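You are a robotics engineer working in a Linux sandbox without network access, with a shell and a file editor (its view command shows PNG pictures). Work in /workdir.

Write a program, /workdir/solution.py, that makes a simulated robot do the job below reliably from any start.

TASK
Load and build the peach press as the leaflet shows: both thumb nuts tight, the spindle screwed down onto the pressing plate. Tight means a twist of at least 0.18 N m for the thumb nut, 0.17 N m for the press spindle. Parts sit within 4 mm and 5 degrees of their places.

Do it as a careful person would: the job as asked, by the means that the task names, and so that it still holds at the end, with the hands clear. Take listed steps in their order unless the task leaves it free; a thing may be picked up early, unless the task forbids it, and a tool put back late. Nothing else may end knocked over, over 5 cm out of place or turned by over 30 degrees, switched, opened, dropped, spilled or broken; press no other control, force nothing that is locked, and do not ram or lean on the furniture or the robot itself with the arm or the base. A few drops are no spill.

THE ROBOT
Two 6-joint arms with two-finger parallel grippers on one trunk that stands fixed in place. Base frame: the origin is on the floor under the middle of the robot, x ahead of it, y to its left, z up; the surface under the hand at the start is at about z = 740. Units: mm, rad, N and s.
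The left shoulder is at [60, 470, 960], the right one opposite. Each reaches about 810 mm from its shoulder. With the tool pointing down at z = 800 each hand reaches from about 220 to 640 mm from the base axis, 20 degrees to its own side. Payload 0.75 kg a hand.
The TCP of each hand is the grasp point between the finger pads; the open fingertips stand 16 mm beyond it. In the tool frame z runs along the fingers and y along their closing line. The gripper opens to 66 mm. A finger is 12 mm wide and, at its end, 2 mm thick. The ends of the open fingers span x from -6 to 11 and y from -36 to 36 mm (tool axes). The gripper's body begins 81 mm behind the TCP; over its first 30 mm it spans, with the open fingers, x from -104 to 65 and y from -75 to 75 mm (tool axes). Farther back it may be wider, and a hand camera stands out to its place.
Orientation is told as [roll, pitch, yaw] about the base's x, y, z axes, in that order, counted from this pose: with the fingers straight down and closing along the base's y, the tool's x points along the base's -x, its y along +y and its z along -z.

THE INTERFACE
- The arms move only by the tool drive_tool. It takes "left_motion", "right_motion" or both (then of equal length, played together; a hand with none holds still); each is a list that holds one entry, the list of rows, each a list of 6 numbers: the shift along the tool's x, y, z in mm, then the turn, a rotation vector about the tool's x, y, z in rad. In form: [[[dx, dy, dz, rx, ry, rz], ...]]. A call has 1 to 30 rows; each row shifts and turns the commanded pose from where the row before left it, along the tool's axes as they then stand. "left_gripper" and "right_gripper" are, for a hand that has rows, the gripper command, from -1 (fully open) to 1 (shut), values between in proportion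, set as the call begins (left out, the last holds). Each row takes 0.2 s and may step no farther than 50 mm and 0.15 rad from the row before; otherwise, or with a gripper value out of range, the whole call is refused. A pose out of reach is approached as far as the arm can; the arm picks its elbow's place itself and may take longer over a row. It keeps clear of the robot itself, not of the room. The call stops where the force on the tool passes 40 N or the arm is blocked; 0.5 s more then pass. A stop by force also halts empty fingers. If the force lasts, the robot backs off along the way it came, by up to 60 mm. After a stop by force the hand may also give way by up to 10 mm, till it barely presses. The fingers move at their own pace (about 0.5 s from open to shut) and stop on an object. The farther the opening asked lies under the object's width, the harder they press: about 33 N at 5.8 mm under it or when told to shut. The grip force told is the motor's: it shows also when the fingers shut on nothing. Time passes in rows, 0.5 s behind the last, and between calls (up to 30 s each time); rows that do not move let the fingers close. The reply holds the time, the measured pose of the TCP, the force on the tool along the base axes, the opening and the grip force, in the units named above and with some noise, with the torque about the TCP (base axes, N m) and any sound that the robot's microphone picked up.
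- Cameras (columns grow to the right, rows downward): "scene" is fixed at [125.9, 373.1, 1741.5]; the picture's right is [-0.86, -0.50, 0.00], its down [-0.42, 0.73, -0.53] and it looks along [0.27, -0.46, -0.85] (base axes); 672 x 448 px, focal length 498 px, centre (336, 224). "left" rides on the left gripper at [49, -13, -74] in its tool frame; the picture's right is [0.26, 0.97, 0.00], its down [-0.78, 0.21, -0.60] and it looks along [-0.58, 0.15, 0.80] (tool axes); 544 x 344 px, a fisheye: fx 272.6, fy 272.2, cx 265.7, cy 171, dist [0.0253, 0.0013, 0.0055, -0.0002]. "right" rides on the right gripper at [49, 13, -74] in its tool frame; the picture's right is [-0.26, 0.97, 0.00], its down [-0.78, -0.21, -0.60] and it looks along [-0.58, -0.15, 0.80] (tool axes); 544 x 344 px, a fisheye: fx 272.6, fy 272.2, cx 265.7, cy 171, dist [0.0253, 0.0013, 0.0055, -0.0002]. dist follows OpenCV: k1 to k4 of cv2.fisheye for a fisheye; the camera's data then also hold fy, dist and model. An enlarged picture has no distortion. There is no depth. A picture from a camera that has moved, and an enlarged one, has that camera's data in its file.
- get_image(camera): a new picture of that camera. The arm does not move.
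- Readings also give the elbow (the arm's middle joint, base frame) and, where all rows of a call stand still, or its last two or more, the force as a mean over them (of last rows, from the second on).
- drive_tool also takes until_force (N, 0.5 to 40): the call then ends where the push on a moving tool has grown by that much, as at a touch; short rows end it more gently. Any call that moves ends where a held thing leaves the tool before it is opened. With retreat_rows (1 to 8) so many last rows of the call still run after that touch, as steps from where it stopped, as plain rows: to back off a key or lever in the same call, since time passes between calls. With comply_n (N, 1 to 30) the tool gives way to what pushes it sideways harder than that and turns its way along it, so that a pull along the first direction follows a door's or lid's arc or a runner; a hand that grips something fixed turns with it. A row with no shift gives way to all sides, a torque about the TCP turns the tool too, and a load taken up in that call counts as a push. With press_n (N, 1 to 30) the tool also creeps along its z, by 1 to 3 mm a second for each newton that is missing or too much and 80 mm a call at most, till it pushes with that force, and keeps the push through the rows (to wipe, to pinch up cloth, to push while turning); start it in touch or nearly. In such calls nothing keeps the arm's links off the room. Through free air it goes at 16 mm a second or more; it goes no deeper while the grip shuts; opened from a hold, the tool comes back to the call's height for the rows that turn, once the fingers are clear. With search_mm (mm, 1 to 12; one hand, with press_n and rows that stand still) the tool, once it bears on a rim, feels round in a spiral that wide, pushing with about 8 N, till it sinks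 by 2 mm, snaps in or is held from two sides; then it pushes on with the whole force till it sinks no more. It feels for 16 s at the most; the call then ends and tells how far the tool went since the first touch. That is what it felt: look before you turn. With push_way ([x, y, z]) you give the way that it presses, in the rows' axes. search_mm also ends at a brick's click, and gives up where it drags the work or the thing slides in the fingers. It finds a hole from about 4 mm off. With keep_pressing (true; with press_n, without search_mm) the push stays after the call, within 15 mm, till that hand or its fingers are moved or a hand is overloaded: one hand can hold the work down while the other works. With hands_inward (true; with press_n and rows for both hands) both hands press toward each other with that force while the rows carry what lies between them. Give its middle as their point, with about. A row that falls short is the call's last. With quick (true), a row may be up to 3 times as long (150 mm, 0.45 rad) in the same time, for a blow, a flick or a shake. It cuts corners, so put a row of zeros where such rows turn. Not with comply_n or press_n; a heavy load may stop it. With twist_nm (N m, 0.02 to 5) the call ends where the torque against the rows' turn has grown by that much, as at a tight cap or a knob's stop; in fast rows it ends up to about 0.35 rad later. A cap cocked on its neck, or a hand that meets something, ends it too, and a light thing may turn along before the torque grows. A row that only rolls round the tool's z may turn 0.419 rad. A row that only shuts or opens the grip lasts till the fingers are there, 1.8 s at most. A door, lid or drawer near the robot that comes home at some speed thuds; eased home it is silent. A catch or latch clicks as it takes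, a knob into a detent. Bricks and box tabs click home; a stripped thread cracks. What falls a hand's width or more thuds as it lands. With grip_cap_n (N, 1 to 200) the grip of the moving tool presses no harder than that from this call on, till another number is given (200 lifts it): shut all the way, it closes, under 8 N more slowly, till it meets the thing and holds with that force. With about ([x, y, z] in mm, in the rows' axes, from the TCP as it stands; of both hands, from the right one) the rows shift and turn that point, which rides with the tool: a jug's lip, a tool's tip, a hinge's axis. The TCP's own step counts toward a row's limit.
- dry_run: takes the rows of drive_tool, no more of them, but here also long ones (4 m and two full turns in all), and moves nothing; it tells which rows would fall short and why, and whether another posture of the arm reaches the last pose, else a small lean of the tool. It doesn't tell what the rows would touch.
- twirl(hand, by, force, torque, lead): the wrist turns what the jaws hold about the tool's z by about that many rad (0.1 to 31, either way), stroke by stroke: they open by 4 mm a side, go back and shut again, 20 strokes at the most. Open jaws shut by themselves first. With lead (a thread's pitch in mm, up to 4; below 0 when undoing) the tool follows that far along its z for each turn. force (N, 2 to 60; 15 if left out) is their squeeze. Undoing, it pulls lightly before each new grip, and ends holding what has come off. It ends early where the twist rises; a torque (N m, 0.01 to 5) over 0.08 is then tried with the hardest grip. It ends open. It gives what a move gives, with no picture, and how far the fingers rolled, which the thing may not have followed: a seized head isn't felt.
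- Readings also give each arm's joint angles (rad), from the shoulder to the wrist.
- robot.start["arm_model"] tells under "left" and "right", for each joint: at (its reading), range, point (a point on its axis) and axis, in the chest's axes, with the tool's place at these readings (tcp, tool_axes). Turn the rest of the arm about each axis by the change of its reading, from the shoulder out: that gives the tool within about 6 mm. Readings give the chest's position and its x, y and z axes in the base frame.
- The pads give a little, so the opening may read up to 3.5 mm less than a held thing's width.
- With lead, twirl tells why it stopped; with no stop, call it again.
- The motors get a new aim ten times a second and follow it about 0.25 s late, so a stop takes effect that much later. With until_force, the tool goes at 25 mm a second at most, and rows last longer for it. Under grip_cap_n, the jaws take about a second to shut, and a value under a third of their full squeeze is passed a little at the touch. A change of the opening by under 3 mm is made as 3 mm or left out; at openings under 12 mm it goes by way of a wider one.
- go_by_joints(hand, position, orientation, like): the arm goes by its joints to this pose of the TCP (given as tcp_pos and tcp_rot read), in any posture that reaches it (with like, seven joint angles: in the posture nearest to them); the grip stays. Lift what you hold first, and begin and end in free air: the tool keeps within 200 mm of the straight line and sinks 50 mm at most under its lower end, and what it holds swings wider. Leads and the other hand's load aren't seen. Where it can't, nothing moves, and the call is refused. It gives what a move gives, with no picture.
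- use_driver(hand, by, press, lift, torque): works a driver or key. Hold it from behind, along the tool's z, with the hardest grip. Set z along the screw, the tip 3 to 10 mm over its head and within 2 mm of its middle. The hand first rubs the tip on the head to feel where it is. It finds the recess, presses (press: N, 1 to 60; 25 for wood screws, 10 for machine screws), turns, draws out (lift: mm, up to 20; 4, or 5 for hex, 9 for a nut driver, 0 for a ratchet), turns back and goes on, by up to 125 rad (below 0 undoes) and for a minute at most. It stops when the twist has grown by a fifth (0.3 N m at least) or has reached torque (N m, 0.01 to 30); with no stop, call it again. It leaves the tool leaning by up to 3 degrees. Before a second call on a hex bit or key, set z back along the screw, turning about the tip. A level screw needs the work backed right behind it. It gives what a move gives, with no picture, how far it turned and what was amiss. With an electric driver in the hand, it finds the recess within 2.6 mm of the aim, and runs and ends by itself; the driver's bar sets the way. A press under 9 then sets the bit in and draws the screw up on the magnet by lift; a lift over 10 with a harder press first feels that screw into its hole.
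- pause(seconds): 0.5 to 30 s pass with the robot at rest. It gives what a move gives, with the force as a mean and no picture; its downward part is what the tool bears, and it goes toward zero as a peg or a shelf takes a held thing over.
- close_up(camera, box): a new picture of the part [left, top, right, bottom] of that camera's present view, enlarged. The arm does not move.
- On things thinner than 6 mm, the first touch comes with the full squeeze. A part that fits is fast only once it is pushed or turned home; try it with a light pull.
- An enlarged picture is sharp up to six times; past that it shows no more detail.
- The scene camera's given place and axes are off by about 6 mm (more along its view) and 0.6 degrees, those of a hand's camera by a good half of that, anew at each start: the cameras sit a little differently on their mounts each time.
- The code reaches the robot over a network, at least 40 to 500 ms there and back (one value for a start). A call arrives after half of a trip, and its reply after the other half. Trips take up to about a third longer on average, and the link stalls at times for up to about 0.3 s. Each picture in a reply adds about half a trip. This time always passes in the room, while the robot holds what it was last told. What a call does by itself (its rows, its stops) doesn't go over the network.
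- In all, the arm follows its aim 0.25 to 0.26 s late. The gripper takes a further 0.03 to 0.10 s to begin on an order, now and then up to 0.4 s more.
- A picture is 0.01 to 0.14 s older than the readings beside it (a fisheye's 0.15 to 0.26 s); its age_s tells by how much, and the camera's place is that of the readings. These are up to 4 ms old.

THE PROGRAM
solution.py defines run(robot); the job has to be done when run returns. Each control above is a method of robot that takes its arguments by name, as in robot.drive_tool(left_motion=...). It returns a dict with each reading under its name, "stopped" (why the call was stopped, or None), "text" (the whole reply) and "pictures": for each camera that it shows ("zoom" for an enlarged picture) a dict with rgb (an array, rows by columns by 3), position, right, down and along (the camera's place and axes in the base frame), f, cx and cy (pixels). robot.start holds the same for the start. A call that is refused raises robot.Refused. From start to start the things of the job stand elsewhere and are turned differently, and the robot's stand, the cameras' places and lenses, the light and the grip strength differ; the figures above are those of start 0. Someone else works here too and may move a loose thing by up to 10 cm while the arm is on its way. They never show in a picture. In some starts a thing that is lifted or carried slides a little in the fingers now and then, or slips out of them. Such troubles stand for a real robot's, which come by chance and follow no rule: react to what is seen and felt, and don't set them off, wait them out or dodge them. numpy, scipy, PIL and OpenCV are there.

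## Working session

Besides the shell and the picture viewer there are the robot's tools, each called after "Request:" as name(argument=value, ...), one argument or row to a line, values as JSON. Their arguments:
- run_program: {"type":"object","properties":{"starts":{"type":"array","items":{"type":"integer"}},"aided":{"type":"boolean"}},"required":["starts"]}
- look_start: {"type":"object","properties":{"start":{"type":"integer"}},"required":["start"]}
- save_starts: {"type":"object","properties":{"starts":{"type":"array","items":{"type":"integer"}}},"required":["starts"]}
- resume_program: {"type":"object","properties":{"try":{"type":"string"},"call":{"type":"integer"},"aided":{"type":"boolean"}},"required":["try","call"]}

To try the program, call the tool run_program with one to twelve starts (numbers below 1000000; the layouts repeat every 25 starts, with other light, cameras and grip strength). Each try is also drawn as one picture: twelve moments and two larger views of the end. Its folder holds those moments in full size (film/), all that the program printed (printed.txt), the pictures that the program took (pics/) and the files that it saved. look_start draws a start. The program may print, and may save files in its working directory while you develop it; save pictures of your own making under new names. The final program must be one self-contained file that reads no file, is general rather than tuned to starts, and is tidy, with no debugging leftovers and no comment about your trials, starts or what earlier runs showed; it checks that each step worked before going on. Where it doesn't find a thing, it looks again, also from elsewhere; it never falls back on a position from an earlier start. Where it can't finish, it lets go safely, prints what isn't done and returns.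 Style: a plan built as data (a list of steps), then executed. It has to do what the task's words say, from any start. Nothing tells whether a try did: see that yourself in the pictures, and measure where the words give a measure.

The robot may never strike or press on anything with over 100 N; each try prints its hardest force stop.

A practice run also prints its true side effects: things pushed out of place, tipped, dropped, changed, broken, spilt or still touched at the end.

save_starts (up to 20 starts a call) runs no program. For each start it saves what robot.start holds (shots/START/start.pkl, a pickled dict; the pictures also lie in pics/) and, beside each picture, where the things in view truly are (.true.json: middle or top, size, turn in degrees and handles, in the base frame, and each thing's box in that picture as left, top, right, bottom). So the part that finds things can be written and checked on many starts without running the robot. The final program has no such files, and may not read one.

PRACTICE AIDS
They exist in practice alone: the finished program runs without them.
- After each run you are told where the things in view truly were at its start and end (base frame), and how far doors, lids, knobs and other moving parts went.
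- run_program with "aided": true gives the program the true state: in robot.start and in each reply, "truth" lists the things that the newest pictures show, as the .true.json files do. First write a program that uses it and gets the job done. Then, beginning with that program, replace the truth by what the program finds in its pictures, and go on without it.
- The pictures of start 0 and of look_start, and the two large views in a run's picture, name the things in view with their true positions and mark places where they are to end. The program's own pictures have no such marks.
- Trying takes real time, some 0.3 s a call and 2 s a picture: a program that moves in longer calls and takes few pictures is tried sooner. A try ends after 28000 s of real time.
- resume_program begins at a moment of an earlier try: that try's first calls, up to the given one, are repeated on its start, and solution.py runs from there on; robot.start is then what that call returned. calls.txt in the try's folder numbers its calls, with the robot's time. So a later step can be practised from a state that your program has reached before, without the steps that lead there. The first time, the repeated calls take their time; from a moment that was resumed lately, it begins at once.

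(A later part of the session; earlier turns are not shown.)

```bash
cd /workdir && cat src/a_geometry.py src/b_parts.py src/c_colours.py src/d_arm.py
```

```text
"""Builds the peach press with two arms, guided by the hand cameras.

Units are mm, rad and N. A pose is a 4x4 matrix; most functions also take stacks of them.
"""
from contextlib import suppress
from dataclasses import dataclass, field
from functools import cached_property
from itertools import product

import cv2
import numpy as np
from scipy.optimize import least_squares
from scipy.spatial.transform import Rotation

TABLE = 740.0
DEG = np.pi / 180


class Trouble(Exception):
    """A step did not go as planned."""


class OutOfReach(Trouble):
    """The press stands where the arms can't work on it."""


class Stuck(Trouble):
    """A part on its thread does not go where it should."""


class Slipped(Trouble):
    """The held thing is gone from the fingers."""


# ---------------------------------------------------------------- poses

def shift(x=0.0, y=0.0, z=0.0):
    offset = np.stack(np.broadcast_arrays(x, y, z), -1)
    pose = np.tile(np.eye(4), offset.shape[:-1] + (1, 1))
    pose[..., :3, 3] = offset
    return pose


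def turn(axis, angle):
    i, j = {'x': (1, 2), 'y': (2, 0), 'z': (0, 1)}[axis]
    pose = np.tile(np.eye(4), np.shape(angle) + (1, 1))
    pose[..., i, i] = pose[..., j, j] = np.cos(angle)
    pose[..., j, i] = np.sin(angle)
    pose[..., i, j] = -np.sin(angle)
    return pose


def pose_of(step):
    """The pose for a shift and a rotation vector, six numbers."""
    step = np.asarray(step, float)
    pose = shift(step[..., 0], step[..., 1], step[..., 2])
    pose[..., :3, :3] = Rotation.from_rotvec(step[..., 3:]).as_matrix()
    return pose


def step_of(pose):
    return np.concatenate([pose[..., :3, 3], Rotation.from_matrix(pose[..., :3, :3]).as_rotvec()], -1)


def invert(pose):
    return np.linalg.inv(pose)


def carry(pose, points):
    """Points (n, 3) given in a frame, expressed in the frame's parent."""
    return points @ np.swapaxes(pose[..., :3, :3], -1, -2) + pose[..., None, :3, 3]


def length(vectors):
    return np.linalg.norm(vectors, axis=-1)


def unit(vectors):
    return vectors / np.maximum(length(vectors), 1e-9)[..., None]


def heading(vector):
    return np.arctan2(vector[..., 1], vector[..., 0])


def wrap(angle, period=2 * np.pi):
    return (angle + period / 2) % period - period / 2


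def lean(pose):
    """The angle between a frame's z and the vertical."""
    return np.arccos(np.clip(pose[..., 2, 2], -1, 1))


def grid(*axes):
    """Every combination of the values, one flat array for each axis."""
    return [values.ravel() for values in np.meshgrid(*axes, indexing='ij')]


def between(start, end, count):
    """Poses on the straight way from start (left out) to end."""
    steps = np.linspace(0, 1, count + 1)[1:, None] * step_of(invert(start) @ end)
    return start @ pose_of(steps)


DOWN = turn('y', np.pi)


def pointing(azimuth, tilt, spin=0.0):
    """Fingers tilted out of the vertical toward an azimuth, then rolled about themselves."""
    return turn('z', azimuth) @ turn('y', -tilt) @ DOWN @ turn('z', spin)


# ---------------------------------------------------------------- kinematics

SHOULDERS = {'left': np.array([60.0, 470.0, 960.0]), 'right': np.array([60.0, -470.0, 960.0])}
ELBOW_OFFSET, UPPER_ARM, FOREARM, HAND = 60.0, 300.0, 300.0, 199.75
# The ranges in use keep off the joints' stops, the stretched elbow and the straight wrist.
JOINT_LOW = np.array([-2.0, -1.2, 0.45, -2.9, 0.28, -2.95])
JOINT_HIGH = np.array([2.0, 1.19, 2.9, 2.9, 2.12, 2.95])


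def arm_frames(root, joints):
    """The poses of upper arm, forearm and tool, for an arm whose shoulder has the pose `root`."""
    q = np.moveaxis(joints, -1, 0)
    upper = root @ turn('z', q[0]) @ turn('y', q[1]) @ shift(z=UPPER_ARM)
    fore = upper @ shift(ELBOW_OFFSET) @ turn('y', q[2]) @ shift(z=FOREARM)
    return upper, fore, fore @ turn('z', q[3]) @ turn('y', q[4]) @ turn('z', q[5]) @ shift(z=HAND)


def arm_joints(root, tool):
    """The joint angles for a tool pose, elbow up; the arm is stretched toward what is too far."""
    tool = invert(root) @ tool
    wrist = tool[..., :3, 3] - HAND * tool[..., :3, 2]
    upper, crank = np.hypot(ELBOW_OFFSET, UPPER_ARM), np.arctan2(ELBOW_OFFSET, UPPER_ARM)
    bend = np.arccos(np.clip((length(wrist) ** 2 - upper ** 2 - FOREARM ** 2) / (2 * upper * FOREARM), -1, 1))
    slope = (np.arctan2(length(wrist[..., :2]), wrist[..., 2])
             - np.arctan2(FOREARM * np.sin(bend), upper + FOREARM * np.cos(bend)))
    rest = np.swapaxes(turn('z', heading(wrist)) @ turn('y', slope + bend), -1, -2) @ tool
    return np.stack([heading(wrist), slope - crank, bend + crank, heading(rest[..., :3, 2]), lean(rest),
                     np.arctan2(rest[..., 2, 1], -rest[..., 2, 0])], -1)


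def joint_margin(joints):
    """How far the nearest joint is from the end of its range; below zero it is beyond."""
    return np.minimum(joints - JOINT_LOW, JOINT_HIGH - joints).min(-1)

def around(radius, z, count=10):
    angle = np.linspace(0, 2 * np.pi, count, endpoint=False)
    return np.c_[radius * np.cos(angle), radius * np.sin(angle), z + 0 * angle]


def spots(xs, ys, z):
    return np.array(grid(xs, ys, [z]), float).T


POST_X, BASE_TOP, RECESS_FLOOR, POST_TOP, STUD_TOP = 78.0, 17.0, 12.0, 115.0, 143.0
POSTS = (-POST_X, POST_X)
PEDESTAL, DISH_FLOOR = 20.0, 4.0

BASE = Shape([Block((-100, -65, 0), (100, 65, BASE_TOP),
                    [Bore((48.7, RECESS_FLOOR), (48.7, 16), (50, BASE_TOP), blind=True)])]
             + [Round((8, BASE_TOP), (8, POST_TOP), x=x) for x in POSTS]
             + [Round((4, POST_TOP), (4, STUD_TOP - 1), (3, STUD_TOP), x=x) for x in POSTS],
             paints={'green': spots((-94, -60, -20, 20, 60, 94), (-59, -30, 30, 59), BASE_TOP)}, symmetry=np.pi)
PAN = Shape([Round((46.5, 0), (56, 27), bores=[Bore((46.4, 4.3), (54.8, 27), blind=True)]),
             Round((4, 4.3), (4, 10), (2.5, 12))],
            paints={'grey': np.vstack([around(38, 5), around(18, 5, 5)])})
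DRAIN = Shape([Round((28, 0), (28, 7.6), bores=[Bore((4.6, 6.4), (5.8, 7.6))])],
              paints={'slate': np.vstack([around(26, 7.6), around(9, 7.6, 4)])}, rests=[shift(z=PEDESTAL), shift()])
RING = Shape([Round((24.5, 0), (26.1, 8), (24.5, 16), bores=[Bore((9, 16))])], [circle(11.5, 16)],
             paints={'peach': np.vstack([around(21, 16), around(15, 16, 5)])}, rests=[shift(z=DISH_FLOOR), shift()])
DIVIDER = Shape([Round((28, 1), (28, 3.8), (27, 5))], paints={'white': np.vstack([around(23, 5), around(8, 5, 4)])},
                rests=[shift(z=PEDESTAL), shift()])
SLEEVE = Shape([Round((32.5, 0), (32.5, 65.6), bores=[Bore((29.5, 0), (29.5, 64.3), (31, 66))])])
PRESSER = Shape([Round((28.1, 0), (28.1, 5.2), (26.7, 6.8)), Round((11, 6.8), (11, 34.1)), Round((8.8, 34.1), (8.8, 37))],
                paints={'brown': around(20, 6.8), 'grey': around(4, 37, 4)}, rests=[shift(z=PEDESTAL), shift()])
BAR = Shape([Block((-94, -15, 0), (94, 15, 16), [Bore((5.4, 16), x=x) for x in POSTS] + [Bore((7.4, 16))])],
            [circle(12.4, 16)], paints={'green': spots((-89, -62, -42, -22, 22, 42, 62, 89), (-9, 9), 16)},
            symmetry=np.pi, wobble=0.18)
NUT = Shape([Round((9, 0), (9, 5.4)), Round((15, 5.4), (15, 16.5), (14.5, 17), bores=[Bore((4.4, 16.3), (4.9, 17))])],
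            paints={'brass': around(10, 17, 8)})
SPINDLE = Shape([Round((3, 0), (4.4, 1.5), (4.4, 16)), Round((5.8, 16), (5.8, 61)), Knob(23.9, 1.1, 61, 77)],
                paints={'red': np.vstack([around(19, 65, 7), around(19, 74, 7)])}, wobble=0.1, spins=(0, 15, 30, 45),
                rests=[shift(-50, 0, 3.5) @ turn('y', 71 * DEG), shift(-50, 0, 28) @ turn('y', 90 * DEG),
                       shift(z=78) @ DOWN])
DISH = Shape([Block((-80, -45, 0), (80, 45, DISH_FLOOR))]
             + [Block((-80, y, DISH_FLOOR), (80, y + 5, 7)) for y in (-45, 40)]
             + [Block((x, -45, DISH_FLOOR), (x + 5, 45, 7)) for x in (-80, 75)],
             paints={'grey': np.vstack([spots((-70, 0, 70), (-30, 0, 30), DISH_FLOOR)])}, symmetry=np.pi)
BOARD = Shape([Block((-125, -40, 0), (125, 40, 9))] + [Round((20, 9), (20, PEDESTAL), x=x) for x in (-85, 0, 85)],
              paints={'brown': spots((-119, -43, 43, 119), (-33, -20, 20, 33), 9)}, symmetry=np.pi)
REST = Shape([Block((-130, -25, 0), (130, 25, 5)), Block((80, -25, 5), (130, 25, 40), [Bore((7, 40), x=105)])]
             + [Block((x - 4.7, -25, 5), (x + 4.7, 25, 15.3)) for x in (-80, 20)],
             paints={'brown': np.vstack([spots((-120, -95, -60, -30, 0, 45), (-17, 17), 5),
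                                         spots((88, 122), (-17, 17), 40)])}, symmetry=2 * np.pi)
# The leaflet faces the robot to within 40 degrees.
LEAFLET = Shape([Block((-210, 0, -1), (210, 297, 0))], symmetry=80 * DEG, wobble=0.01,
                paints={'grey': spots(range(-200, 201, 40), (9, 50, 100, 160), 0),
                        'wood': np.vstack([spots(range(-200, 201, 40), [-10], 20), spots((-226, 226), (5, 20), 0)])},
                rests=[turn('z', -130 * DEG) @ turn('x', 63 * DEG)])
# The ranges of redness, blueness and brightness, counted from those of the table.
COLOURS = {'green': ((-0.9, -0.28), (0.0, 0.25), (-1.4, 0.1)),
           'white': ((-0.3, -0.09), (0.17, 0.45), (-0.15, 1.0)),
           'grey': ((-0.3, -0.09), (0.17, 0.45), (-0.7, 1.0)),
           'slate': ((-0.22, -0.07), (0.15, 0.35), (-1.8, -0.55)),
           'peach': ((-0.05, 0.3), (-1.7, -0.3), (-0.3, 0.9)),
           'brass': ((-0.15, 0.22), (-1.4, -0.35), (-0.9, 0.7)),
           'red': ((0.55, 1.5), (-0.25, 0.3), (-1.4, 0.3)),
           'brown': ((0.08, 0.22), (-0.22, 0.05), (-0.8, 0.15)),
           'wood': ((-0.06, 0.09), (-0.15, 0.1), (-0.8, 0.45))}
FINGER_CORNERS = np.array([(x, y, z) for z, low, high, thick in ((16, -3, 8, 2), (0, -8, 13, 9), (-29, -21, 22, 22),
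                                                                 (-48, -28, 28, 28))
                           for x in (low, high) for y in (0, thick)], float)

# ---------------------------------------------------------------- the arms

OPEN = 66.0
FRICTION_BAND = np.array([0.15, 1.1, 0.35, 0.2, 0.2, 0.28]) * DEG
FINE_JOINTS = np.array([[0, 0, 0, 1, 1, 1], [1, 0, 0, 1, 1, 1], [0, 0, 1, 1, 1, 1], [1, 0, 1, 1, 1, 1], [1, 1, 1, 1, 1, 1]])
ERROR_SIZES = np.array([np.array([1.2, 0.4, 0.4, 3.0, 1.6, 2.0]) * DEG,
                        [5.0, 2.0, 1.0, 0.4 * DEG, 0.4 * DEG, 0.0],
                        [3.0, 3.0, 3.5, 0.25 * DEG, 0.25 * DEG, 0.25 * DEG]])


def camera_pose(picture):
    pose = shift(*picture['position'])
    axes = np.array([picture['right'], picture['down'], picture['along']], float).T
    pose[:3, :3] = Rotation.from_matrix(axes).as_matrix()
    return pose


class Arm:
    """One arm with its gripper and camera. Joints are as read, poses are the calibrated ones."""

    def __init__(self, robot, side):
        self.robot, self.side, self.shoulder = robot, side, SHOULDERS[side]
        self.lens = robot.start['pictures'][side]
        self.root = self.given_root = shift(*self.shoulder)
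        self.errors, self.offsets = np.zeros(18), np.zeros(6)
        self.read(robot.start)
        self.given_mount = invert(self.tool()) @ camera_pose(self.lens)
        self.mount, self.mount_doubt = self.given_mount, 6.0
        self.table_colour = None
        self.held, self.in_hand = None, None
        self.aim = self.joints
        self.aim_known = False
        # How far the aim lies from the joints when their friction bears nothing.
        self.sag = np.array([0.0, -1.0, -0.2, 0.0, 0.0, 0.0]) * DEG

    def read(self, reply):
        tool = shift(*reply[self.side + '_tcp_pos'])
        tool[:3, :3] = Rotation.from_euler('xyz', reply[self.side + '_tcp_rot']).as_matrix()
        self.joints = arm_joints(self.given_root, tool @ DOWN)
        self.readings = reply[self.side + '_joint angles']
        self.opening = reply[self.side + '_opening']
        self.force = np.array(reply[self.side + '_ft_force'])
        self.torque = np.array(reply[self.side + '_ft_torque'])
        return reply

    def frames(self, joints):
        return arm_frames(self.root, joints + self.offsets)

    def tool(self, joints=None):
        return self.frames(self.joints if joints is None else joints)[-1]

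    def given_tool(self, joints):
        """The tool's pose as the robot itself reckons it."""
        return arm_frames(self.given_root, joints)[-1]

    def solve(self, tool):
        return arm_joints(self.root, tool) - self.offsets

    def correct(self, errors):
        """Takes on errors of the joints, the shoulder and the camera's mount, in units of ERROR_SIZES."""
        joints, root, mount = np.reshape(errors, (3, 6)) * ERROR_SIZES
        self.errors, self.offsets, self.root = np.array(errors), joints, self.given_root @ pose_of(root)
        self.mount = shift(*mount[:3]) @ self.given_mount @ pose_of(np.r_[0, 0, 0, mount[3:]])

    def look(self, points=None):
        """A picture, taken at rest, that holds the points; without points, a wide one of the table below."""
        for _ in range(4):
            before = self.tool()
            self.read(self.robot.pause(seconds=0.5))
            if length(before[:3, 3] - self.tool()[:3, 3]) < 0.8:
                break
        box = [116, 0, 416, 110] if points is None else self.box_around(points)
        return View(self.robot.close_up(camera=self.side, box=box)['pictures']['zoom'], self)

    def box_around(self, points):
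        seen = carry(invert(self.tool() @ self.mount), points)
        rays = np.clip(seen[:, :2] / np.maximum(seen[:, 2:], 10), -1.1, 1.1)
        middle, half = (rays.min(0) + rays.max(0)) / 2, max(np.ptp(rays, axis=0).max() / 2, 0.17)
        ends = middle + np.array([[-half, 0], [half, 0]])
        angle = np.arctan(length(ends))[:, None]
        bent = angle * (1 + sum(k * angle ** (2 * i + 2) for i, k in enumerate(self.lens['dist'])))
        pixels = unit(ends) * bent * [self.lens['f'], self.lens['fy']] + [self.lens['cx'], self.lens['cy']]
        height, width = self.lens['rgb'].shape[:2]
        row = int(np.clip(pixels[:, 1].mean(), 20, height - 20))
        return [int(np.clip(pixels[0, 0], 0, width - 60)), row - 20, int(np.clip(pixels[1, 0], 60, width)), row + 20]

    def take_aim(self):
        """Makes the commanded pose known again. The hand has to be in free air."""
        self.aim = self.joints + self.sag
        tool = self.given_tool(self.aim)
        angles = Rotation.from_matrix((tool @ DOWN)[:3, :3]).as_euler('xyz')
        self.read(self.robot.go_by_joints(hand=self.side, position=tool[:3, 3].tolist(),
                                          orientation=angles.tolist(), like=list(self.readings)))
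        self.aim_known = True

    def steps(self, aims):
        tools = self.given_tool(aims)
        return step_of(invert(tools[:-1]) @ tools[1:])

    def short_rows(self, aims):
        """Splits the steps between aims that are longer than a row may be."""
        aims = np.vstack([self.aim, aims])
        steps = self.steps(aims)
        rolling = length(steps[:, 3:5]) < 1e-5
        sizes = np.maximum(length(steps[:, :3]) / 48, length(steps[:, 3:]) / np.where(rolling, 0.41, 0.145))
        return np.vstack([np.linspace(start, end, int(size) + 2)[1:] for start, end, size in zip(aims, aims[1:], sizes)])

    def drive(self, aims, **options):
        """Commands one row for each set of joint angles; tells whether all of them ran."""
        aims = self.short_rows(aims)
        for first in range(0, len(aims), 30):
            batch = np.vstack([self.aim, aims[first:first + 30]])
            rows = np.round(self.steps(batch), 7).tolist()
            reply = self.read(self.robot.drive_tool(**{self.side + '_motion': [rows]}, **options))
            self.aim = batch[-1]
            if reply['stopped'] or any('out of reach' in key for key in reply):
                self.aim, self.aim_known = self.joints, False
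                if self.held and 'left the tool' in str(reply['stopped']):
                    raise Slipped(f'the {self.drop().name} slipped out of the fingers')
                return False
        return True

    def drop(self):
        """Stops counting the held thing as part of the hand."""
        thing, self.held = self.held, None
        thing.pose = self.tool() @ self.in_hand
        return thing

    def relax(self):
        """Takes the push off whatever the hand touches."""
        self.drive(np.array([(self.aim + self.joints + self.sag) / 2, self.joints + self.sag]))

    def grip(self, opening, squeeze=200.0):
        command = {self.side + '_gripper': float(np.clip(1 - 2 * opening / OPEN, -1, 1))}
        self.drive(np.array([self.aim] * (1 if squeeze > 30 else 8)), grip_cap_n=squeeze, **command)

    def roll(self, angle, feed=0.0, stride=0.4, **options):
        """Turns the tool about its z, while it goes forward by `feed` mm."""
        share = np.linspace(0, 1, int(abs(angle) / stride) + 2)[1:]
        tools = self.given_tool(self.aim) @ shift(z=share * feed) @ turn('z', share * angle)
        return self.drive(arm_joints(self.given_root, tools), **options)

    def twist(self):
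        """The torque that opposes a forward roll, with the wrist's friction in it."""
        return -self.torque @ self.tool()[:3, 2]

    def follow(self, path, pace=30.0, **options):
        """Runs through joint angles at about `pace` mm a row, leading each joint by its friction."""
        path = np.vstack([self.joints, path])
        moving = np.clip(np.diff(path, axis=0) / (0.05 * DEG), -1, 1)
        aims = np.vstack([self.aim, path[1:] + self.sag + moving * FRICTION_BAND])
        steps = self.steps(aims)
        spent = np.cumsum(np.r_[0, np.maximum(length(steps[:, :3]), 300 * length(steps[:, 3:])) + 1e-6])
        marks = np.linspace(0, spent[-1], int(spent[-1] / pace) + 2)[1:]
        rows = np.stack([np.interp(marks, spent, column) for column in aims.T], -1)
        if not self.drive(np.vstack([rows, rows[-1]]), **options):
            return False
        sliding = (np.abs(moving[-1]) == 1) & (np.abs(path[-1] - path[len(path) * 2 // 3 - 1]) > FRICTION_BAND)
        self.sag += sliding * 0.6 * np.clip(path[-1] - self.joints, -0.7 * DEG, 0.7 * DEG)
        return True

    def straight(self, goal, pace=15.0, **options):
        """Moves the tool along a straight line."""
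        step = step_of(invert(self.tool()) @ goal)
        count = int(max(length(step[:3]), 200 * length(step[3:])) / 10) + 1
        return self.follow(self.solve(between(self.tool(), goal, count)), pace, **options)

    def settle(self, goal, riding=np.eye(4), across=0.5, upright=1.0, spin=2 * DEG, tries=10):
        """Brings a frame that rides with the tool to the goal, by the lightest joints that can do it."""
        scale = np.array([across, across, upright, 1.2 * DEG, 1.2 * DEG, spin])

        def miss(joints):
            now = self.tool(joints) @ riding
            return np.concatenate([goal[:3, 3] - now[..., :3, 3], step_of(goal @ invert(now))[..., 3:]], -1) / scale

        def size(error):
            return max(length(error[:2]), abs(error[2]), length(error[3:]))

        for _ in range(tries):
            error = miss(self.joints)
            if size(error) < 1 and abs(self.aim - self.joints - self.sag)[1] < FRICTION_BAND[1] / 2:
                return True
            slope = (error - miss(self.joints + 1e-4 * np.eye(6))).T / 1e-4
            for used in FINE_JOINTS:
                part = slope * used
                wanted = np.linalg.solve(part.T @ part + np.eye(6) / (3 * DEG) ** 2, part.T @ error)
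                if size(error - part @ wanted) < 0.85:
                    break
            wanted *= min(1, 2 * DEG / np.abs(wanted).max())
            reversing = (wanted * (self.aim - self.joints - self.sag) < 0) & (np.abs(wanted) > 0.05 * DEG)
            aim = self.aim + 0.7 * wanted + reversing * np.sign(wanted) * FRICTION_BAND
            before, aim[1] = self.joints[1], self.joints[1] + wanted[1] + self.sag[1]
            pulse = aim + np.sign(wanted) * FRICTION_BAND * (np.arange(6) == 1)
            if not self.drive(np.array([(self.aim + pulse) / 2, pulse, pulse, aim] if used[1] else [aim])):
                return False
            self.sag[1] += used[1] * 0.5 * np.clip(before + wanted[1] - self.joints[1], -DEG, DEG)
        return size(miss(self.joints)) < 1
```

```bash
cd /workdir && cat src/e_room.py src/f_finding.py src/g_grips.py
```

```text
# ---------------------------------------------------------------- room to move

# Cuts through a finger along the tool's z: (z, least x, greatest x, thickness).
FINGER = [(14.5, -3, 8, 3), (11, -4.5, 9.5, 4.5), (6, -6, 11, 6.5), (0, -8, 13, 9), (-9, -12, 16, 13),
          (-19, -16, 19, 18), (-31, -21, 22, 22), (-45, -27, 27, 27), (-60, -27, 27, 28)]


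def hand_spheres(opening):
    """Spheres (x, y, z, radius) that fill the gripper, the fingertips first and with the least to spare."""
    spheres = [(x, side * (opening + thick) / 2, z, thick / 2) for z, low, high, thick in FINGER for side in (-1, 1)
               for x in (low + thick / 2, (low + high) / 2, high - thick / 2)]
    spheres += [(x, y, -83, 15) for x in (-9, 9) for y in range(-66, 67, 22)]
    spheres += [(48, y, -82, 20) for y in (-18, 0, 18)]
    spheres += [(x, y, -114, 24) for x in (-102, -84) for y in (-13, 13)]
    spheres += [(0, 0, z, 33) for z in (-140, -170, -200)] + [(-20, 0, -110, 30), (-60, 0, -114, 27)]
    spheres = np.array(spheres, float)
    spheres[:, 3] += np.interp(spheres[:, 2], [-80, -20, 5], [4, 1.5, 0])
    return spheres


TIP_SPHERES = 36
UPPER_ARM_SPHERES = np.array([(0, 0, 0, 55), (ELBOW_OFFSET, 0, 0, 50)])
FOREARM_SPHERES = np.array([(0, 0, -back, 34) for back in range(0, 241, 40)], float)


class Room:
    """The table and all that is known to stand on it."""

    def __init__(self, arms, things):
        self.arms, self.things = arms, things
        self.front, self.right = 300.0, -610.0
        self.floor = TABLE + 265

    def others(self, *left_out):
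        return [thing for thing in self.things if thing.pose is not None and thing not in left_out]

    def bed(self, thing):
        """Slides a thing along the line of sight onto what bears it, as one picture tells distance poorly."""
        shape, others = thing.shape, self.others(thing)
        rest = min(shape.rests, key=lambda pose: (round(abs(lean(pose) - lean(thing.pose)) / 0.4), pose[2, 3]))
        if shape not in GRIPS or abs(lean(rest) - lean(thing.pose)) > 0.08 + shape.wobble:
            return
        column = shift(*thing.middle[:2], TABLE + np.arange(PEDESTAL) + 0.5)[:, :3, 3]
        ground = TABLE + sum((tray.distance(column) < 0).sum() for tray in others if tray.shape in (DISH, BOARD))
        points = carry(thing.pose, shape.creases[::3, 0])
        if (shape.wobble < 0.02 and ground > TABLE) or all(other.distance(points).min() > 4 for other in others):
            axis, pivot = unit(np.cross([0, 0, 1], thing.pose[:3, 2])), shift(*thing.middle)
            levelled = pivot @ pose_of(np.r_[0, 0, 0, axis * (lean(rest) - lean(thing.pose))]) @ invert(pivot)
            sight = thing.middle - thing.seen_from
            height = ground + carry(rest, shape.middle[None])[0, 2] - thing.middle[2]
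            if abs(height) < 25:
                thing.pose = shift(*sight * height / sight[2]) @ levelled @ thing.pose
        elif lean(rest) < 0.1:
            backs = shift(*np.outer(unit(thing.seen_from - thing.middle), np.arange(0, 6, 0.5)))
            sunk = np.min([other.distance(carry(backs, points)).min(1) for other in others], 0)
            thing.pose = backs[np.minimum(sunk, 0).argmax()] @ thing.pose

    def gaps(self, arm, joints, opening=None, left_out=()):
        """How far each of an arm's spheres is from all else; with no opening given, the hand is taken as it is."""
        hand = hand_spheres(arm.opening if opening is None else opening)
        if opening is None and arm.held:
            load = carry(arm.in_hand, arm.held.shape.creases[::3, 0])
            hand, left_out = np.vstack([hand, np.c_[load, np.zeros(len(load))]]), [arm.held, *left_out]
        links = list(zip(arm.frames(joints), (UPPER_ARM_SPHERES, FOREARM_SPHERES, hand)))[::-1]
        centres = np.concatenate([carry(frame, spheres[:, :3]) for frame, spheres in links], -2)
        radii = np.concatenate([spheres[:, 3] for _, spheres in links])
        x, y, z = np.moveaxis(centres, -1, 0)
        trunk = corner_distance(x - 178, z - 828)
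        column = corner_distance(np.hypot(x - arm.shoulder[0], y - arm.shoulder[1]) - 110, z - 900)
        least = np.minimum.reduce([z - self.floor, y - self.right + 20, trunk, column])
        for thing in self.others(*left_out):
            near = length(centres - thing.middle) - radii < thing.shape.radius + 30
            if near.any():
                least[near] = np.minimum(least[near], thing.distance(centres[near]))
        return np.minimum(least - radii, 30.0)

    def clearance(self, arm, joints, opening=None, left_out=()):
        return self.gaps(arm, joints, opening, left_out).min(-1)

    def way_up(self, arm, joints, extra):
        """The postures straight up from one, to `extra` mm over where the hand is in the open, if the arm can."""
        path = arm.solve(shift(z=np.arange(0, 241, 10)) @ arm.tool(joints))
        gaps = self.clearance(arm, path)
        fine = (joint_margin(path) > -0.1) & (gaps > min(gaps[0] - 1, 5))
        fine[1:] &= np.abs(np.diff(path, axis=0)).max(1) < 0.2
        fine[0] = True
        path, gaps = path[np.minimum.accumulate(fine)], gaps[np.minimum.accumulate(fine)]
        return path[:np.argmax(np.minimum(gaps, 19)) + 1 + extra // 10]

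    def arc(self, arm, start, goal):
        """A way through the joint angles, raised at the shoulder by as much as it takes to be clear."""
        share = np.linspace(0, 1, 61)[:, None]
        ends = self.clearance(arm, np.array([start, goal])) - 2
        for lift in np.array([0, 2, 4, 7, 10, 14, 20, 30, 42, 56]) * DEG:
            for wait in (0.0, 0.15, 0.25) if lift else (0.0,):
                progress = np.clip((share - wait) / (1 - 2 * wait), 0, 1)
                path = start + (goal - start) * (3 - 2 * progress) * progress ** 2
                path[:, 1:2] -= lift * np.sin(np.pi / 2 * np.minimum(4 * np.minimum(share, 1 - share), 1))
                places = arm.tool(path)[:, :3, 3]
                needed = np.minimum(ends[0] + 0.1 * length(places - places[0]),
                                    ends[1] + 0.1 * length(places - places[-1]))
                if path[:, 1].min() > JOINT_LOW[1] and (self.clearance(arm, path) >= np.minimum(needed, 22)).all():
                    return path[1:]
        return None

    def way(self, arm, goal, headroom):
        """The three legs of a way to a posture: straight up into the open, across, and straight down."""
        first = [int(np.clip(TABLE + 60 + headroom - arm.tool(end)[2, 3], 0, headroom)) for end in (arm.joints, goal)]
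        for extra_up, extra_down in (first, (0, 0), (30, 30), (0, 80), (80, 0), (80, 80), (160, 160)):
            up, down = self.way_up(arm, arm.joints, extra_up), self.way_up(arm, goal, extra_down)[::-1]
            across = self.arc(arm, up[-1], down[0])
            if across is not None:
                return up[1:], across, down[1:]
        return None

    def travel(self, arm, goal, must=True):
        """Takes the arm to a posture, a load on a low way; after a stop it goes on higher and more slowly."""
        for headroom, pace in ((0, 30) if arm.held else (40, 42), (80, 18), (240, 12)):
            legs = self.way(arm, goal, headroom)
            if legs is None:
                break
            if not arm.aim_known:
                arm.take_aim()
            if all(arm.follow(leg, min(pace, limit)) for leg, limit in zip(legs, (15, pace, 12)) if len(leg)):
                return True
            print(f'The {arm.side} arm was stopped on its way.')
        if must:
            raise Trouble(f'the {arm.side} arm has no clear way')
        return False

    def park(self, arm):
        posture = arm.solve(shift(*arm.shoulder + [320, 0, 125]) @ DOWN)
        if np.abs(arm.joints - posture).max() > 0.1:
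            self.travel(arm, posture)

    def make_way(self, arm):
        for other in self.arms:
            if other is not arm:
                self.park(other)

# ---------------------------------------------------------------- finding things

SURVEYS = [[(380, 430, -8), (520, 400, 15), (480, 150, 20), (380, 150, -8)],
           [(340, 280, -14), (450, 520, 8), (580, 470, 28), (540, 260, 28), (420, 100, 12)]]
SIGHTING_NOISE = np.array([0.4, 0.4, 0.4, 0.1 * DEG, 0.1 * DEG, 0.1 * DEG])


def doubt(shape, across, wobble=None):
    """The spread for a fit of a lying thing whose place is known to about `across` mm."""
    wobble = shape.wobble if wobble is None else wobble
    turned = across / shape.radius if shape.symmetry or wobble > 0.02 else 0
    return [across, across, 0.7 + 40 * wobble, wobble, wobble, min(turned, 0.2)]


def extent(thing, margin):
    """Points around a thing, for a picture to hold."""
    points = carry(thing.pose, thing.shape.creases[::3, 0])
    return points + margin * unit(points - thing.middle)


def on_table(pose):
    return shift(*pose[:2, 3], TABLE) @ turn('z', heading(pose[:3, 0]))


def aligned(goal, pose, shape):
    """The goal, turned about its z as near to a pose as the shape's symmetry allows."""
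    relative = invert(goal) @ pose
    angle = np.arctan2(relative[1, 0] - relative[0, 1], relative[0, 0] + relative[1, 1])
    return goal @ turn('z', angle - wrap(angle, shape.symmetry) if shape.symmetry else angle)


class Scout:
    """Finds the things in the arms' pictures, and calibrates the arms on the press base."""

    def __init__(self, arms, room, base):
        self.arms, self.room, self.base = arms, room, base
        self.sightings = []

    def survey(self, stations):
        views = []
        for arm in self.arms:
            for x, y, tilt in stations:
                tool = shift(x, y * np.sign(arm.shoulder[1]), 1090) @ pointing(0, tilt * DEG)
                self.room.travel(arm, arm.solve(tool))
                views.append(arm.look())
            self.room.park(arm)
            if arm.table_colour is None:
                arm.table_colour = table_colour(views[-len(stations):])
        return views

    def clashes(self, thing, pose):
        points = carry(pose, thing.shape.creases[:, 0])
        middle = carry(pose, thing.shape.middle[None])[0]
        return any((other.distance(points) < -3.5).mean() > 0.06
                   or max(thing.shape.radius, other.shape.radius) < 70 and length(middle - other.middle) < 22
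                   for other in self.room.others(thing))

    def find(self, thing, views, low=(130, -820), high=(1020, 680), spread=None, heights=(0,)):
        """Looks for a thing all over a patch of the table; gives it a pose if it is there.

        With a `spread` of its own, for an arm not yet calibrated or a fallen thing, a single view has to do.
        """
        shape, others = thing.shape, self.room.others(thing)
        found = [(score, view, pose) for view, height in product(views, heights)
                 for score, pose in likely_poses(view, shape, low, high, TABLE + height)]
        found = [entry for entry in sorted(found, key=lambda entry: -entry[0]) if not self.clashes(thing, entry[2])]
        best, best_merit = None, 0.42
        for _, view, pose in found[:8]:
            first = fit(view, shape, pose, spread or doubt(shape, 2 + shape.radius / 18), others)
            if first.merit < 0.35 or self.clashes(thing, first.pose):
                continue
            merits = [first.merit]
            if not spread:
                witnesses = [other for other in views if other is not view and other.shows(first.pose, shape)]
                checks = [fit(other, shape, first.pose, doubt(shape, 2.5), others) for other in witnesses[:3]]
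                merits += [check.merit for check in checks if check.share > 0.6]
            merit = (sum(merits) + 0.4) / (len(merits) + 1)
            if merit > best_merit:
                best, best_merit, thing.seen_from = first.pose, merit, view.eye
            if best_merit > 0.66:
                break
        thing.pose = thing.pose if best is None else best
        return best is not None

    def find_table_edges(self, views):
        """Takes the table to begin where most of a line across the pictures shows wood."""
        def first_wooden(lines):
            wood = shown = 0
            for view in views:
                seen = carry(invert(view.pose), lines)
                free = view.sample(view.free, view.project(seen)) & (seen[..., 2] > 30)
                wood, shown = wood + (free * view.sample(view.paint('wood'), view.project(seen))).sum(1, float), shown + free.sum(1)
            return lines[np.argmax(np.minimum.accumulate((wood > 0.35 * shown)[::-1])[::-1] & (shown > 0)), 0]

        across, along = np.arange(0, 250, 4.0), np.linspace(0, 1, 80)
        self.room.front = first_wooden(shift(100 + across[:, None], 1000 * along - 500, TABLE)[..., :3, 3])[0]
        self.room.right = first_wooden(shift(300 + 500 * along, across[:, None] - 830, TABLE)[..., :3, 3])[1]

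    def calibration_postures(self, arm, count):
        """Postures, as unlike each other as can be, from which the camera sees the base."""
        azimuth, tilt, spin, far = grid(np.arange(-180, 180, 20) * DEG, np.arange(0, 66, 13) * DEG,
                                        np.arange(-180, 180, 45) * DEG, [230, 300, 380, 460, 560])
        tools = pointing(azimuth, tilt, spin)
        target = self.base.pose[:3, 3] + [0, 0, 40]
        tools[:, :3, 3] = target - (far[:, None] * (tools[:, :3, :3] @ [-0.16, 0, 0.99])
                                    + tools[:, :3, :3] @ arm.mount[:3, 3])
        joints = arm.solve(tools)
        good = (joint_margin(joints) > 0.05) & (joints[:, 4] > 0.4) & (tools[:, 2, 3] > 1030)
        good[good] = self.room.clearance(arm, joints[good]) > 22
        joints, far = joints[good], far[good]
        chosen = [far.argmin()]
        while len(chosen) < count:
            apart = length((joints[:, None] - joints[chosen]) * [1, 2, 1.5, 0.7, 1, 0.5]).min(1)
            chosen.append((apart / far ** 1.5).argmax())
        return sorted(joints[chosen], key=lambda posture: posture[5])

    def calibrate(self, arm):
        """Looks at the base from many sides to learn where the arm and its camera truly are."""
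        good = 0
        for count in (8, 12):
            for joints in self.calibration_postures(arm, count):
                if not self.room.travel(arm, joints, must=False):
                    continue
                far = length(arm.tool()[:3, 3] - self.base.middle) + 80
                view = arm.look(extent(self.base, 15 + far * (0.04 if good > 1 else 0.12)))
                seen = fit(view, self.base.shape, self.base.pose, [0.05 * far] * 3 + [0.05] * 3)
                if seen.merit > 0.5:
                    self.sightings.append((arm, view.joints, invert(view.pose) @ seen.pose))
                    self.solve_errors()
                    good += 1
            if good >= 6:
                arm.mount_doubt = 1.2
                return self.room.park(arm)
        raise Trouble(f'the {arm.side} camera did not see the press base clearly')

    def solve_errors(self):
        start = shift(*self.base.pose[:2, 3], TABLE) @ turn('z', heading(self.base.pose[:3, 0]))

        def misses(values):
            self.base.pose = start @ shift(*values[:2]) @ turn('z', values[2] / 100)
            parts = [values[3:]]
            for arm, errors in zip(self.arms, values[3:].reshape(2, -1)):
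                arm.correct(errors)
                own = [sighting[1:] for sighting in self.sightings if sighting[0] is arm]
                if own:
                    joints, seen = map(np.array, zip(*own))
                    miss = step_of(invert(self.base.pose) @ arm.tool(joints) @ arm.mount @ seen)
                    parts.append((miss / SIGHTING_NOISE).ravel())
            return np.concatenate(parts)

        first = np.concatenate([np.zeros(3)] + [arm.errors for arm in self.arms])
        misses(least_squares(misses, first, loss='soft_l1', f_scale=2, max_nfev=40).x)

    def nearest_first(self, point):
        return sorted(self.arms, key=lambda arm: length(arm.shoulder - point))

    def look_down_on(self, arm, point, tilt, radius=150):
        """A picture of all that lies around a point, or None if the arm can't take it."""
        toward = heading(point - arm.shoulder)
        tools = pointing(toward + np.array([0, 0.5, -0.5])[:, None], tilt + np.arange(0, 50, 8) * DEG).reshape(-1, 4, 4)
        tools[:, :3, 3] = point - 260 * tools[:, :3, 2]
        joints = arm.solve(tools)
        good = (joint_margin(joints) > 0.05) & (self.room.clearance(arm, joints) > 25)
        self.room.make_way(arm)
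        if good.any() and self.room.travel(arm, joints[good.argmax()], must=False):
            return arm.look(point + around(radius, 0))
        return None

    def find_near(self, thing, arm, point, tilt):
        """Looks for a thing around a point: flat on the table, then leaning or on top of other things."""
        view, patch = self.look_down_on(arm, point, tilt), (point[:2] - 170, point[:2] + 170)
        return view and (self.find(thing, [view], *patch) or thing.shape in GRIPS
                         and self.find(thing, [view], *patch, [4, 4, 8, 0.2, 0.2, 0.1], (4, 18, 40, 62, 90, 131)))

    def search(self, thing, lost=True):
        """Looks for a thing that is not where it was: around that place first, then all over the table."""
        if lost:
            print(f'{thing.name}: looking for it again')
        point = np.r_[thing.middle[:2], TABLE]
        last_pose = thing.pose
        arms = self.nearest_first(point)
        self.room.floor += 70
        try:
            if not any(self.find_near(thing, arms[0], point, tilt) for tilt in (0, 25 * DEG)):
                self.room.park(arms[0])
                if not any(self.find(thing, self.survey(stations)) for stations in SURVEYS):
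                    raise Trouble(f'the {thing.name} is nowhere to be seen')
            thing.pose = aligned(thing.pose, last_pose, thing.shape) if thing.shape.symmetry == np.pi else thing.pose
            self.room.bed(thing)
        finally:
            self.room.floor -= 70

# ---------------------------------------------------------------- grips

STAND_OFF = 48.0


def pinch(point, lowest, tilt, flip, roll=0.0):
    """A tool pose with the pads at a point, closing along y, and the fingertips down to z = lowest."""
    beyond = (point[2] - lowest - 5.5 * abs(np.sin(tilt))) / (np.cos(tilt) * np.cos(roll))
    return (shift(*point) @ turn('x', roll) @ pointing(0, tilt, flip)
            @ shift(-2 * min(abs(tilt) / 0.2, 1), 0, min(beyond, 16) - 16))


class Grips:
    """The ways to hold a shape, as (tool pose in the shape's frame, cost), and how to work the fingers."""

    def __init__(self, ways, width, opening, release, squeeze=200.0, drop=0.8):
        self.tools, self.costs = map(np.array, zip(*ways))
        self.width, self.opening, self.release, self.squeeze, self.drop = width, opening, release, squeeze, drop


def pinches(point, lowest, tilts=(0, 12, 24, 34, 44), roll=0.0, cost=0.0):
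    return [(pinch(point, lowest, tilt * DEG, flip, roll * DEG), cost + (tilt / 45) ** 2)
            for tilt in tilts for flip in (0, np.pi)]


EITHER_WAY = (0, 16, -16, 32, -32)
GRIPS = {
    PAN: Grips(pinches((0, 51.3, 19), 11, (*EITHER_WAY, 42, -42), roll=-20), width=2, opening=26, release=15),
    DRAIN: Grips(pinches((0, 0, 4), -2) + pinches((0, 0, 5), 1.2, (0, 12, 24), cost=3), 56, OPEN, 64, drop=3),
    RING: Grips(pinches((0, 0, 9), 2.5), width=52, opening=64, release=62, squeeze=3.5),
    DIVIDER: Grips(pinches((0, 0, 2.5), -3.5) + pinches((0, 0, 3), 1, (0, 12), cost=3), 56, OPEN, OPEN),
    SLEEVE: Grips(pinches((0, 31, 60), 51, EITHER_WAY), width=3, opening=20, release=13),
    PRESSER: Grips(pinches((0, 0, 28), 20), width=22, opening=40, release=32),
    BAR: Grips([way for x in (0, 25, -25, 50, -50) for roll in (0, 14, -14)
                for way in pinches((x, 0, 9), 6 if roll else 3, (0, 15, 30, 42), roll, (x / 25) ** 2 + 2 * abs(roll) / 14)],
               width=30, opening=44, release=42),
    NUT: Grips(pinches((0, 0, 11), 3), width=30, opening=46, release=40),
    SPINDLE: Grips([(shift(z=69) @ pointing(0, tilt * DEG, flip) @ shift(-2 * (tilt > 0), 0, -back), (tilt + 12 * back) / 100)
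                    for back in (4, 10) for tilt in (0, 30, 45, 60, 75, 90, 105, 120) for flip in (0, np.pi)], 48, 60, 58),
}


HOLES = {BAR: spots((0, *POSTS), [0], 16), NUT: spots([0], [0], 17)}


def likenesses(shape):
    """The turns after which a shape looks the same."""
    return turn('z', np.arange(0, 2 * np.pi - 1e-6, shape.symmetry or 15 * DEG))


def strain(joints):
    """The cost of a posture: near a joint's end, the stretched elbow or the straight wrist the arm is less exact."""
    margin = joint_margin(joints)
    cost = (3 * np.maximum(0.25 - margin, 0) + 2 * np.maximum(0.85 - joints[..., 2], 0)
            + 3 * np.maximum(0.65 - joints[..., 4], 0) + 0.08 * np.abs(joints[..., 3]) + 0.04 * np.abs(joints[..., 5]))
    return np.where(margin > 0, cost, np.inf)


def work_postures(arm, tools, rise):
    """The postures met at a thing: gripping it, drawing the fingers away, and holding it `rise` mm higher."""
    return arm.solve(np.stack([tools @ shift(z=-back) for back in (0, 8, 22, STAND_OFF)] + [shift(z=rise) @ tools], -3))


def reach_costs(arm, tools, rise):
    joints = work_postures(arm, tools, rise)
    smooth = np.abs(joints - joints[..., :1, :]).max((-1, -2)) < 0.7
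    return np.where(smooth, strain(joints).max(-1), np.inf)


def work_costs(room, arm, left_out, tools, opening, rise, graze=0.0):
    """The cost of working at each of the tool poses; infinite where the arm lacks more than `graze` mm of room."""
    costs = reach_costs(arm, tools, rise)
    possible = np.isfinite(costs)
    if possible.any():
        gaps = room.gaps(arm, work_postures(arm, tools[possible], rise), opening, left_out)
        tips, body = gaps[..., :TIP_SPHERES].min(-1), gaps[..., TIP_SPHERES:].min((-1, -2))
        lacking = np.maximum(np.maximum(-tips[:, 0], 1 - tips[:, 1:].min(1)), 0) + 2 * np.maximum(2 - body, 0)
        costs[possible] += (3 / (1 + tips[:, 1:].min(1).clip(0)) + 6 / (6 + tips[:, 3].clip(0)) + 8 / (4 + body.clip(0))
                            + np.where(lacking > graze, np.inf, 4 * (lacking > 0) + 3 * lacking))
    return costs
```

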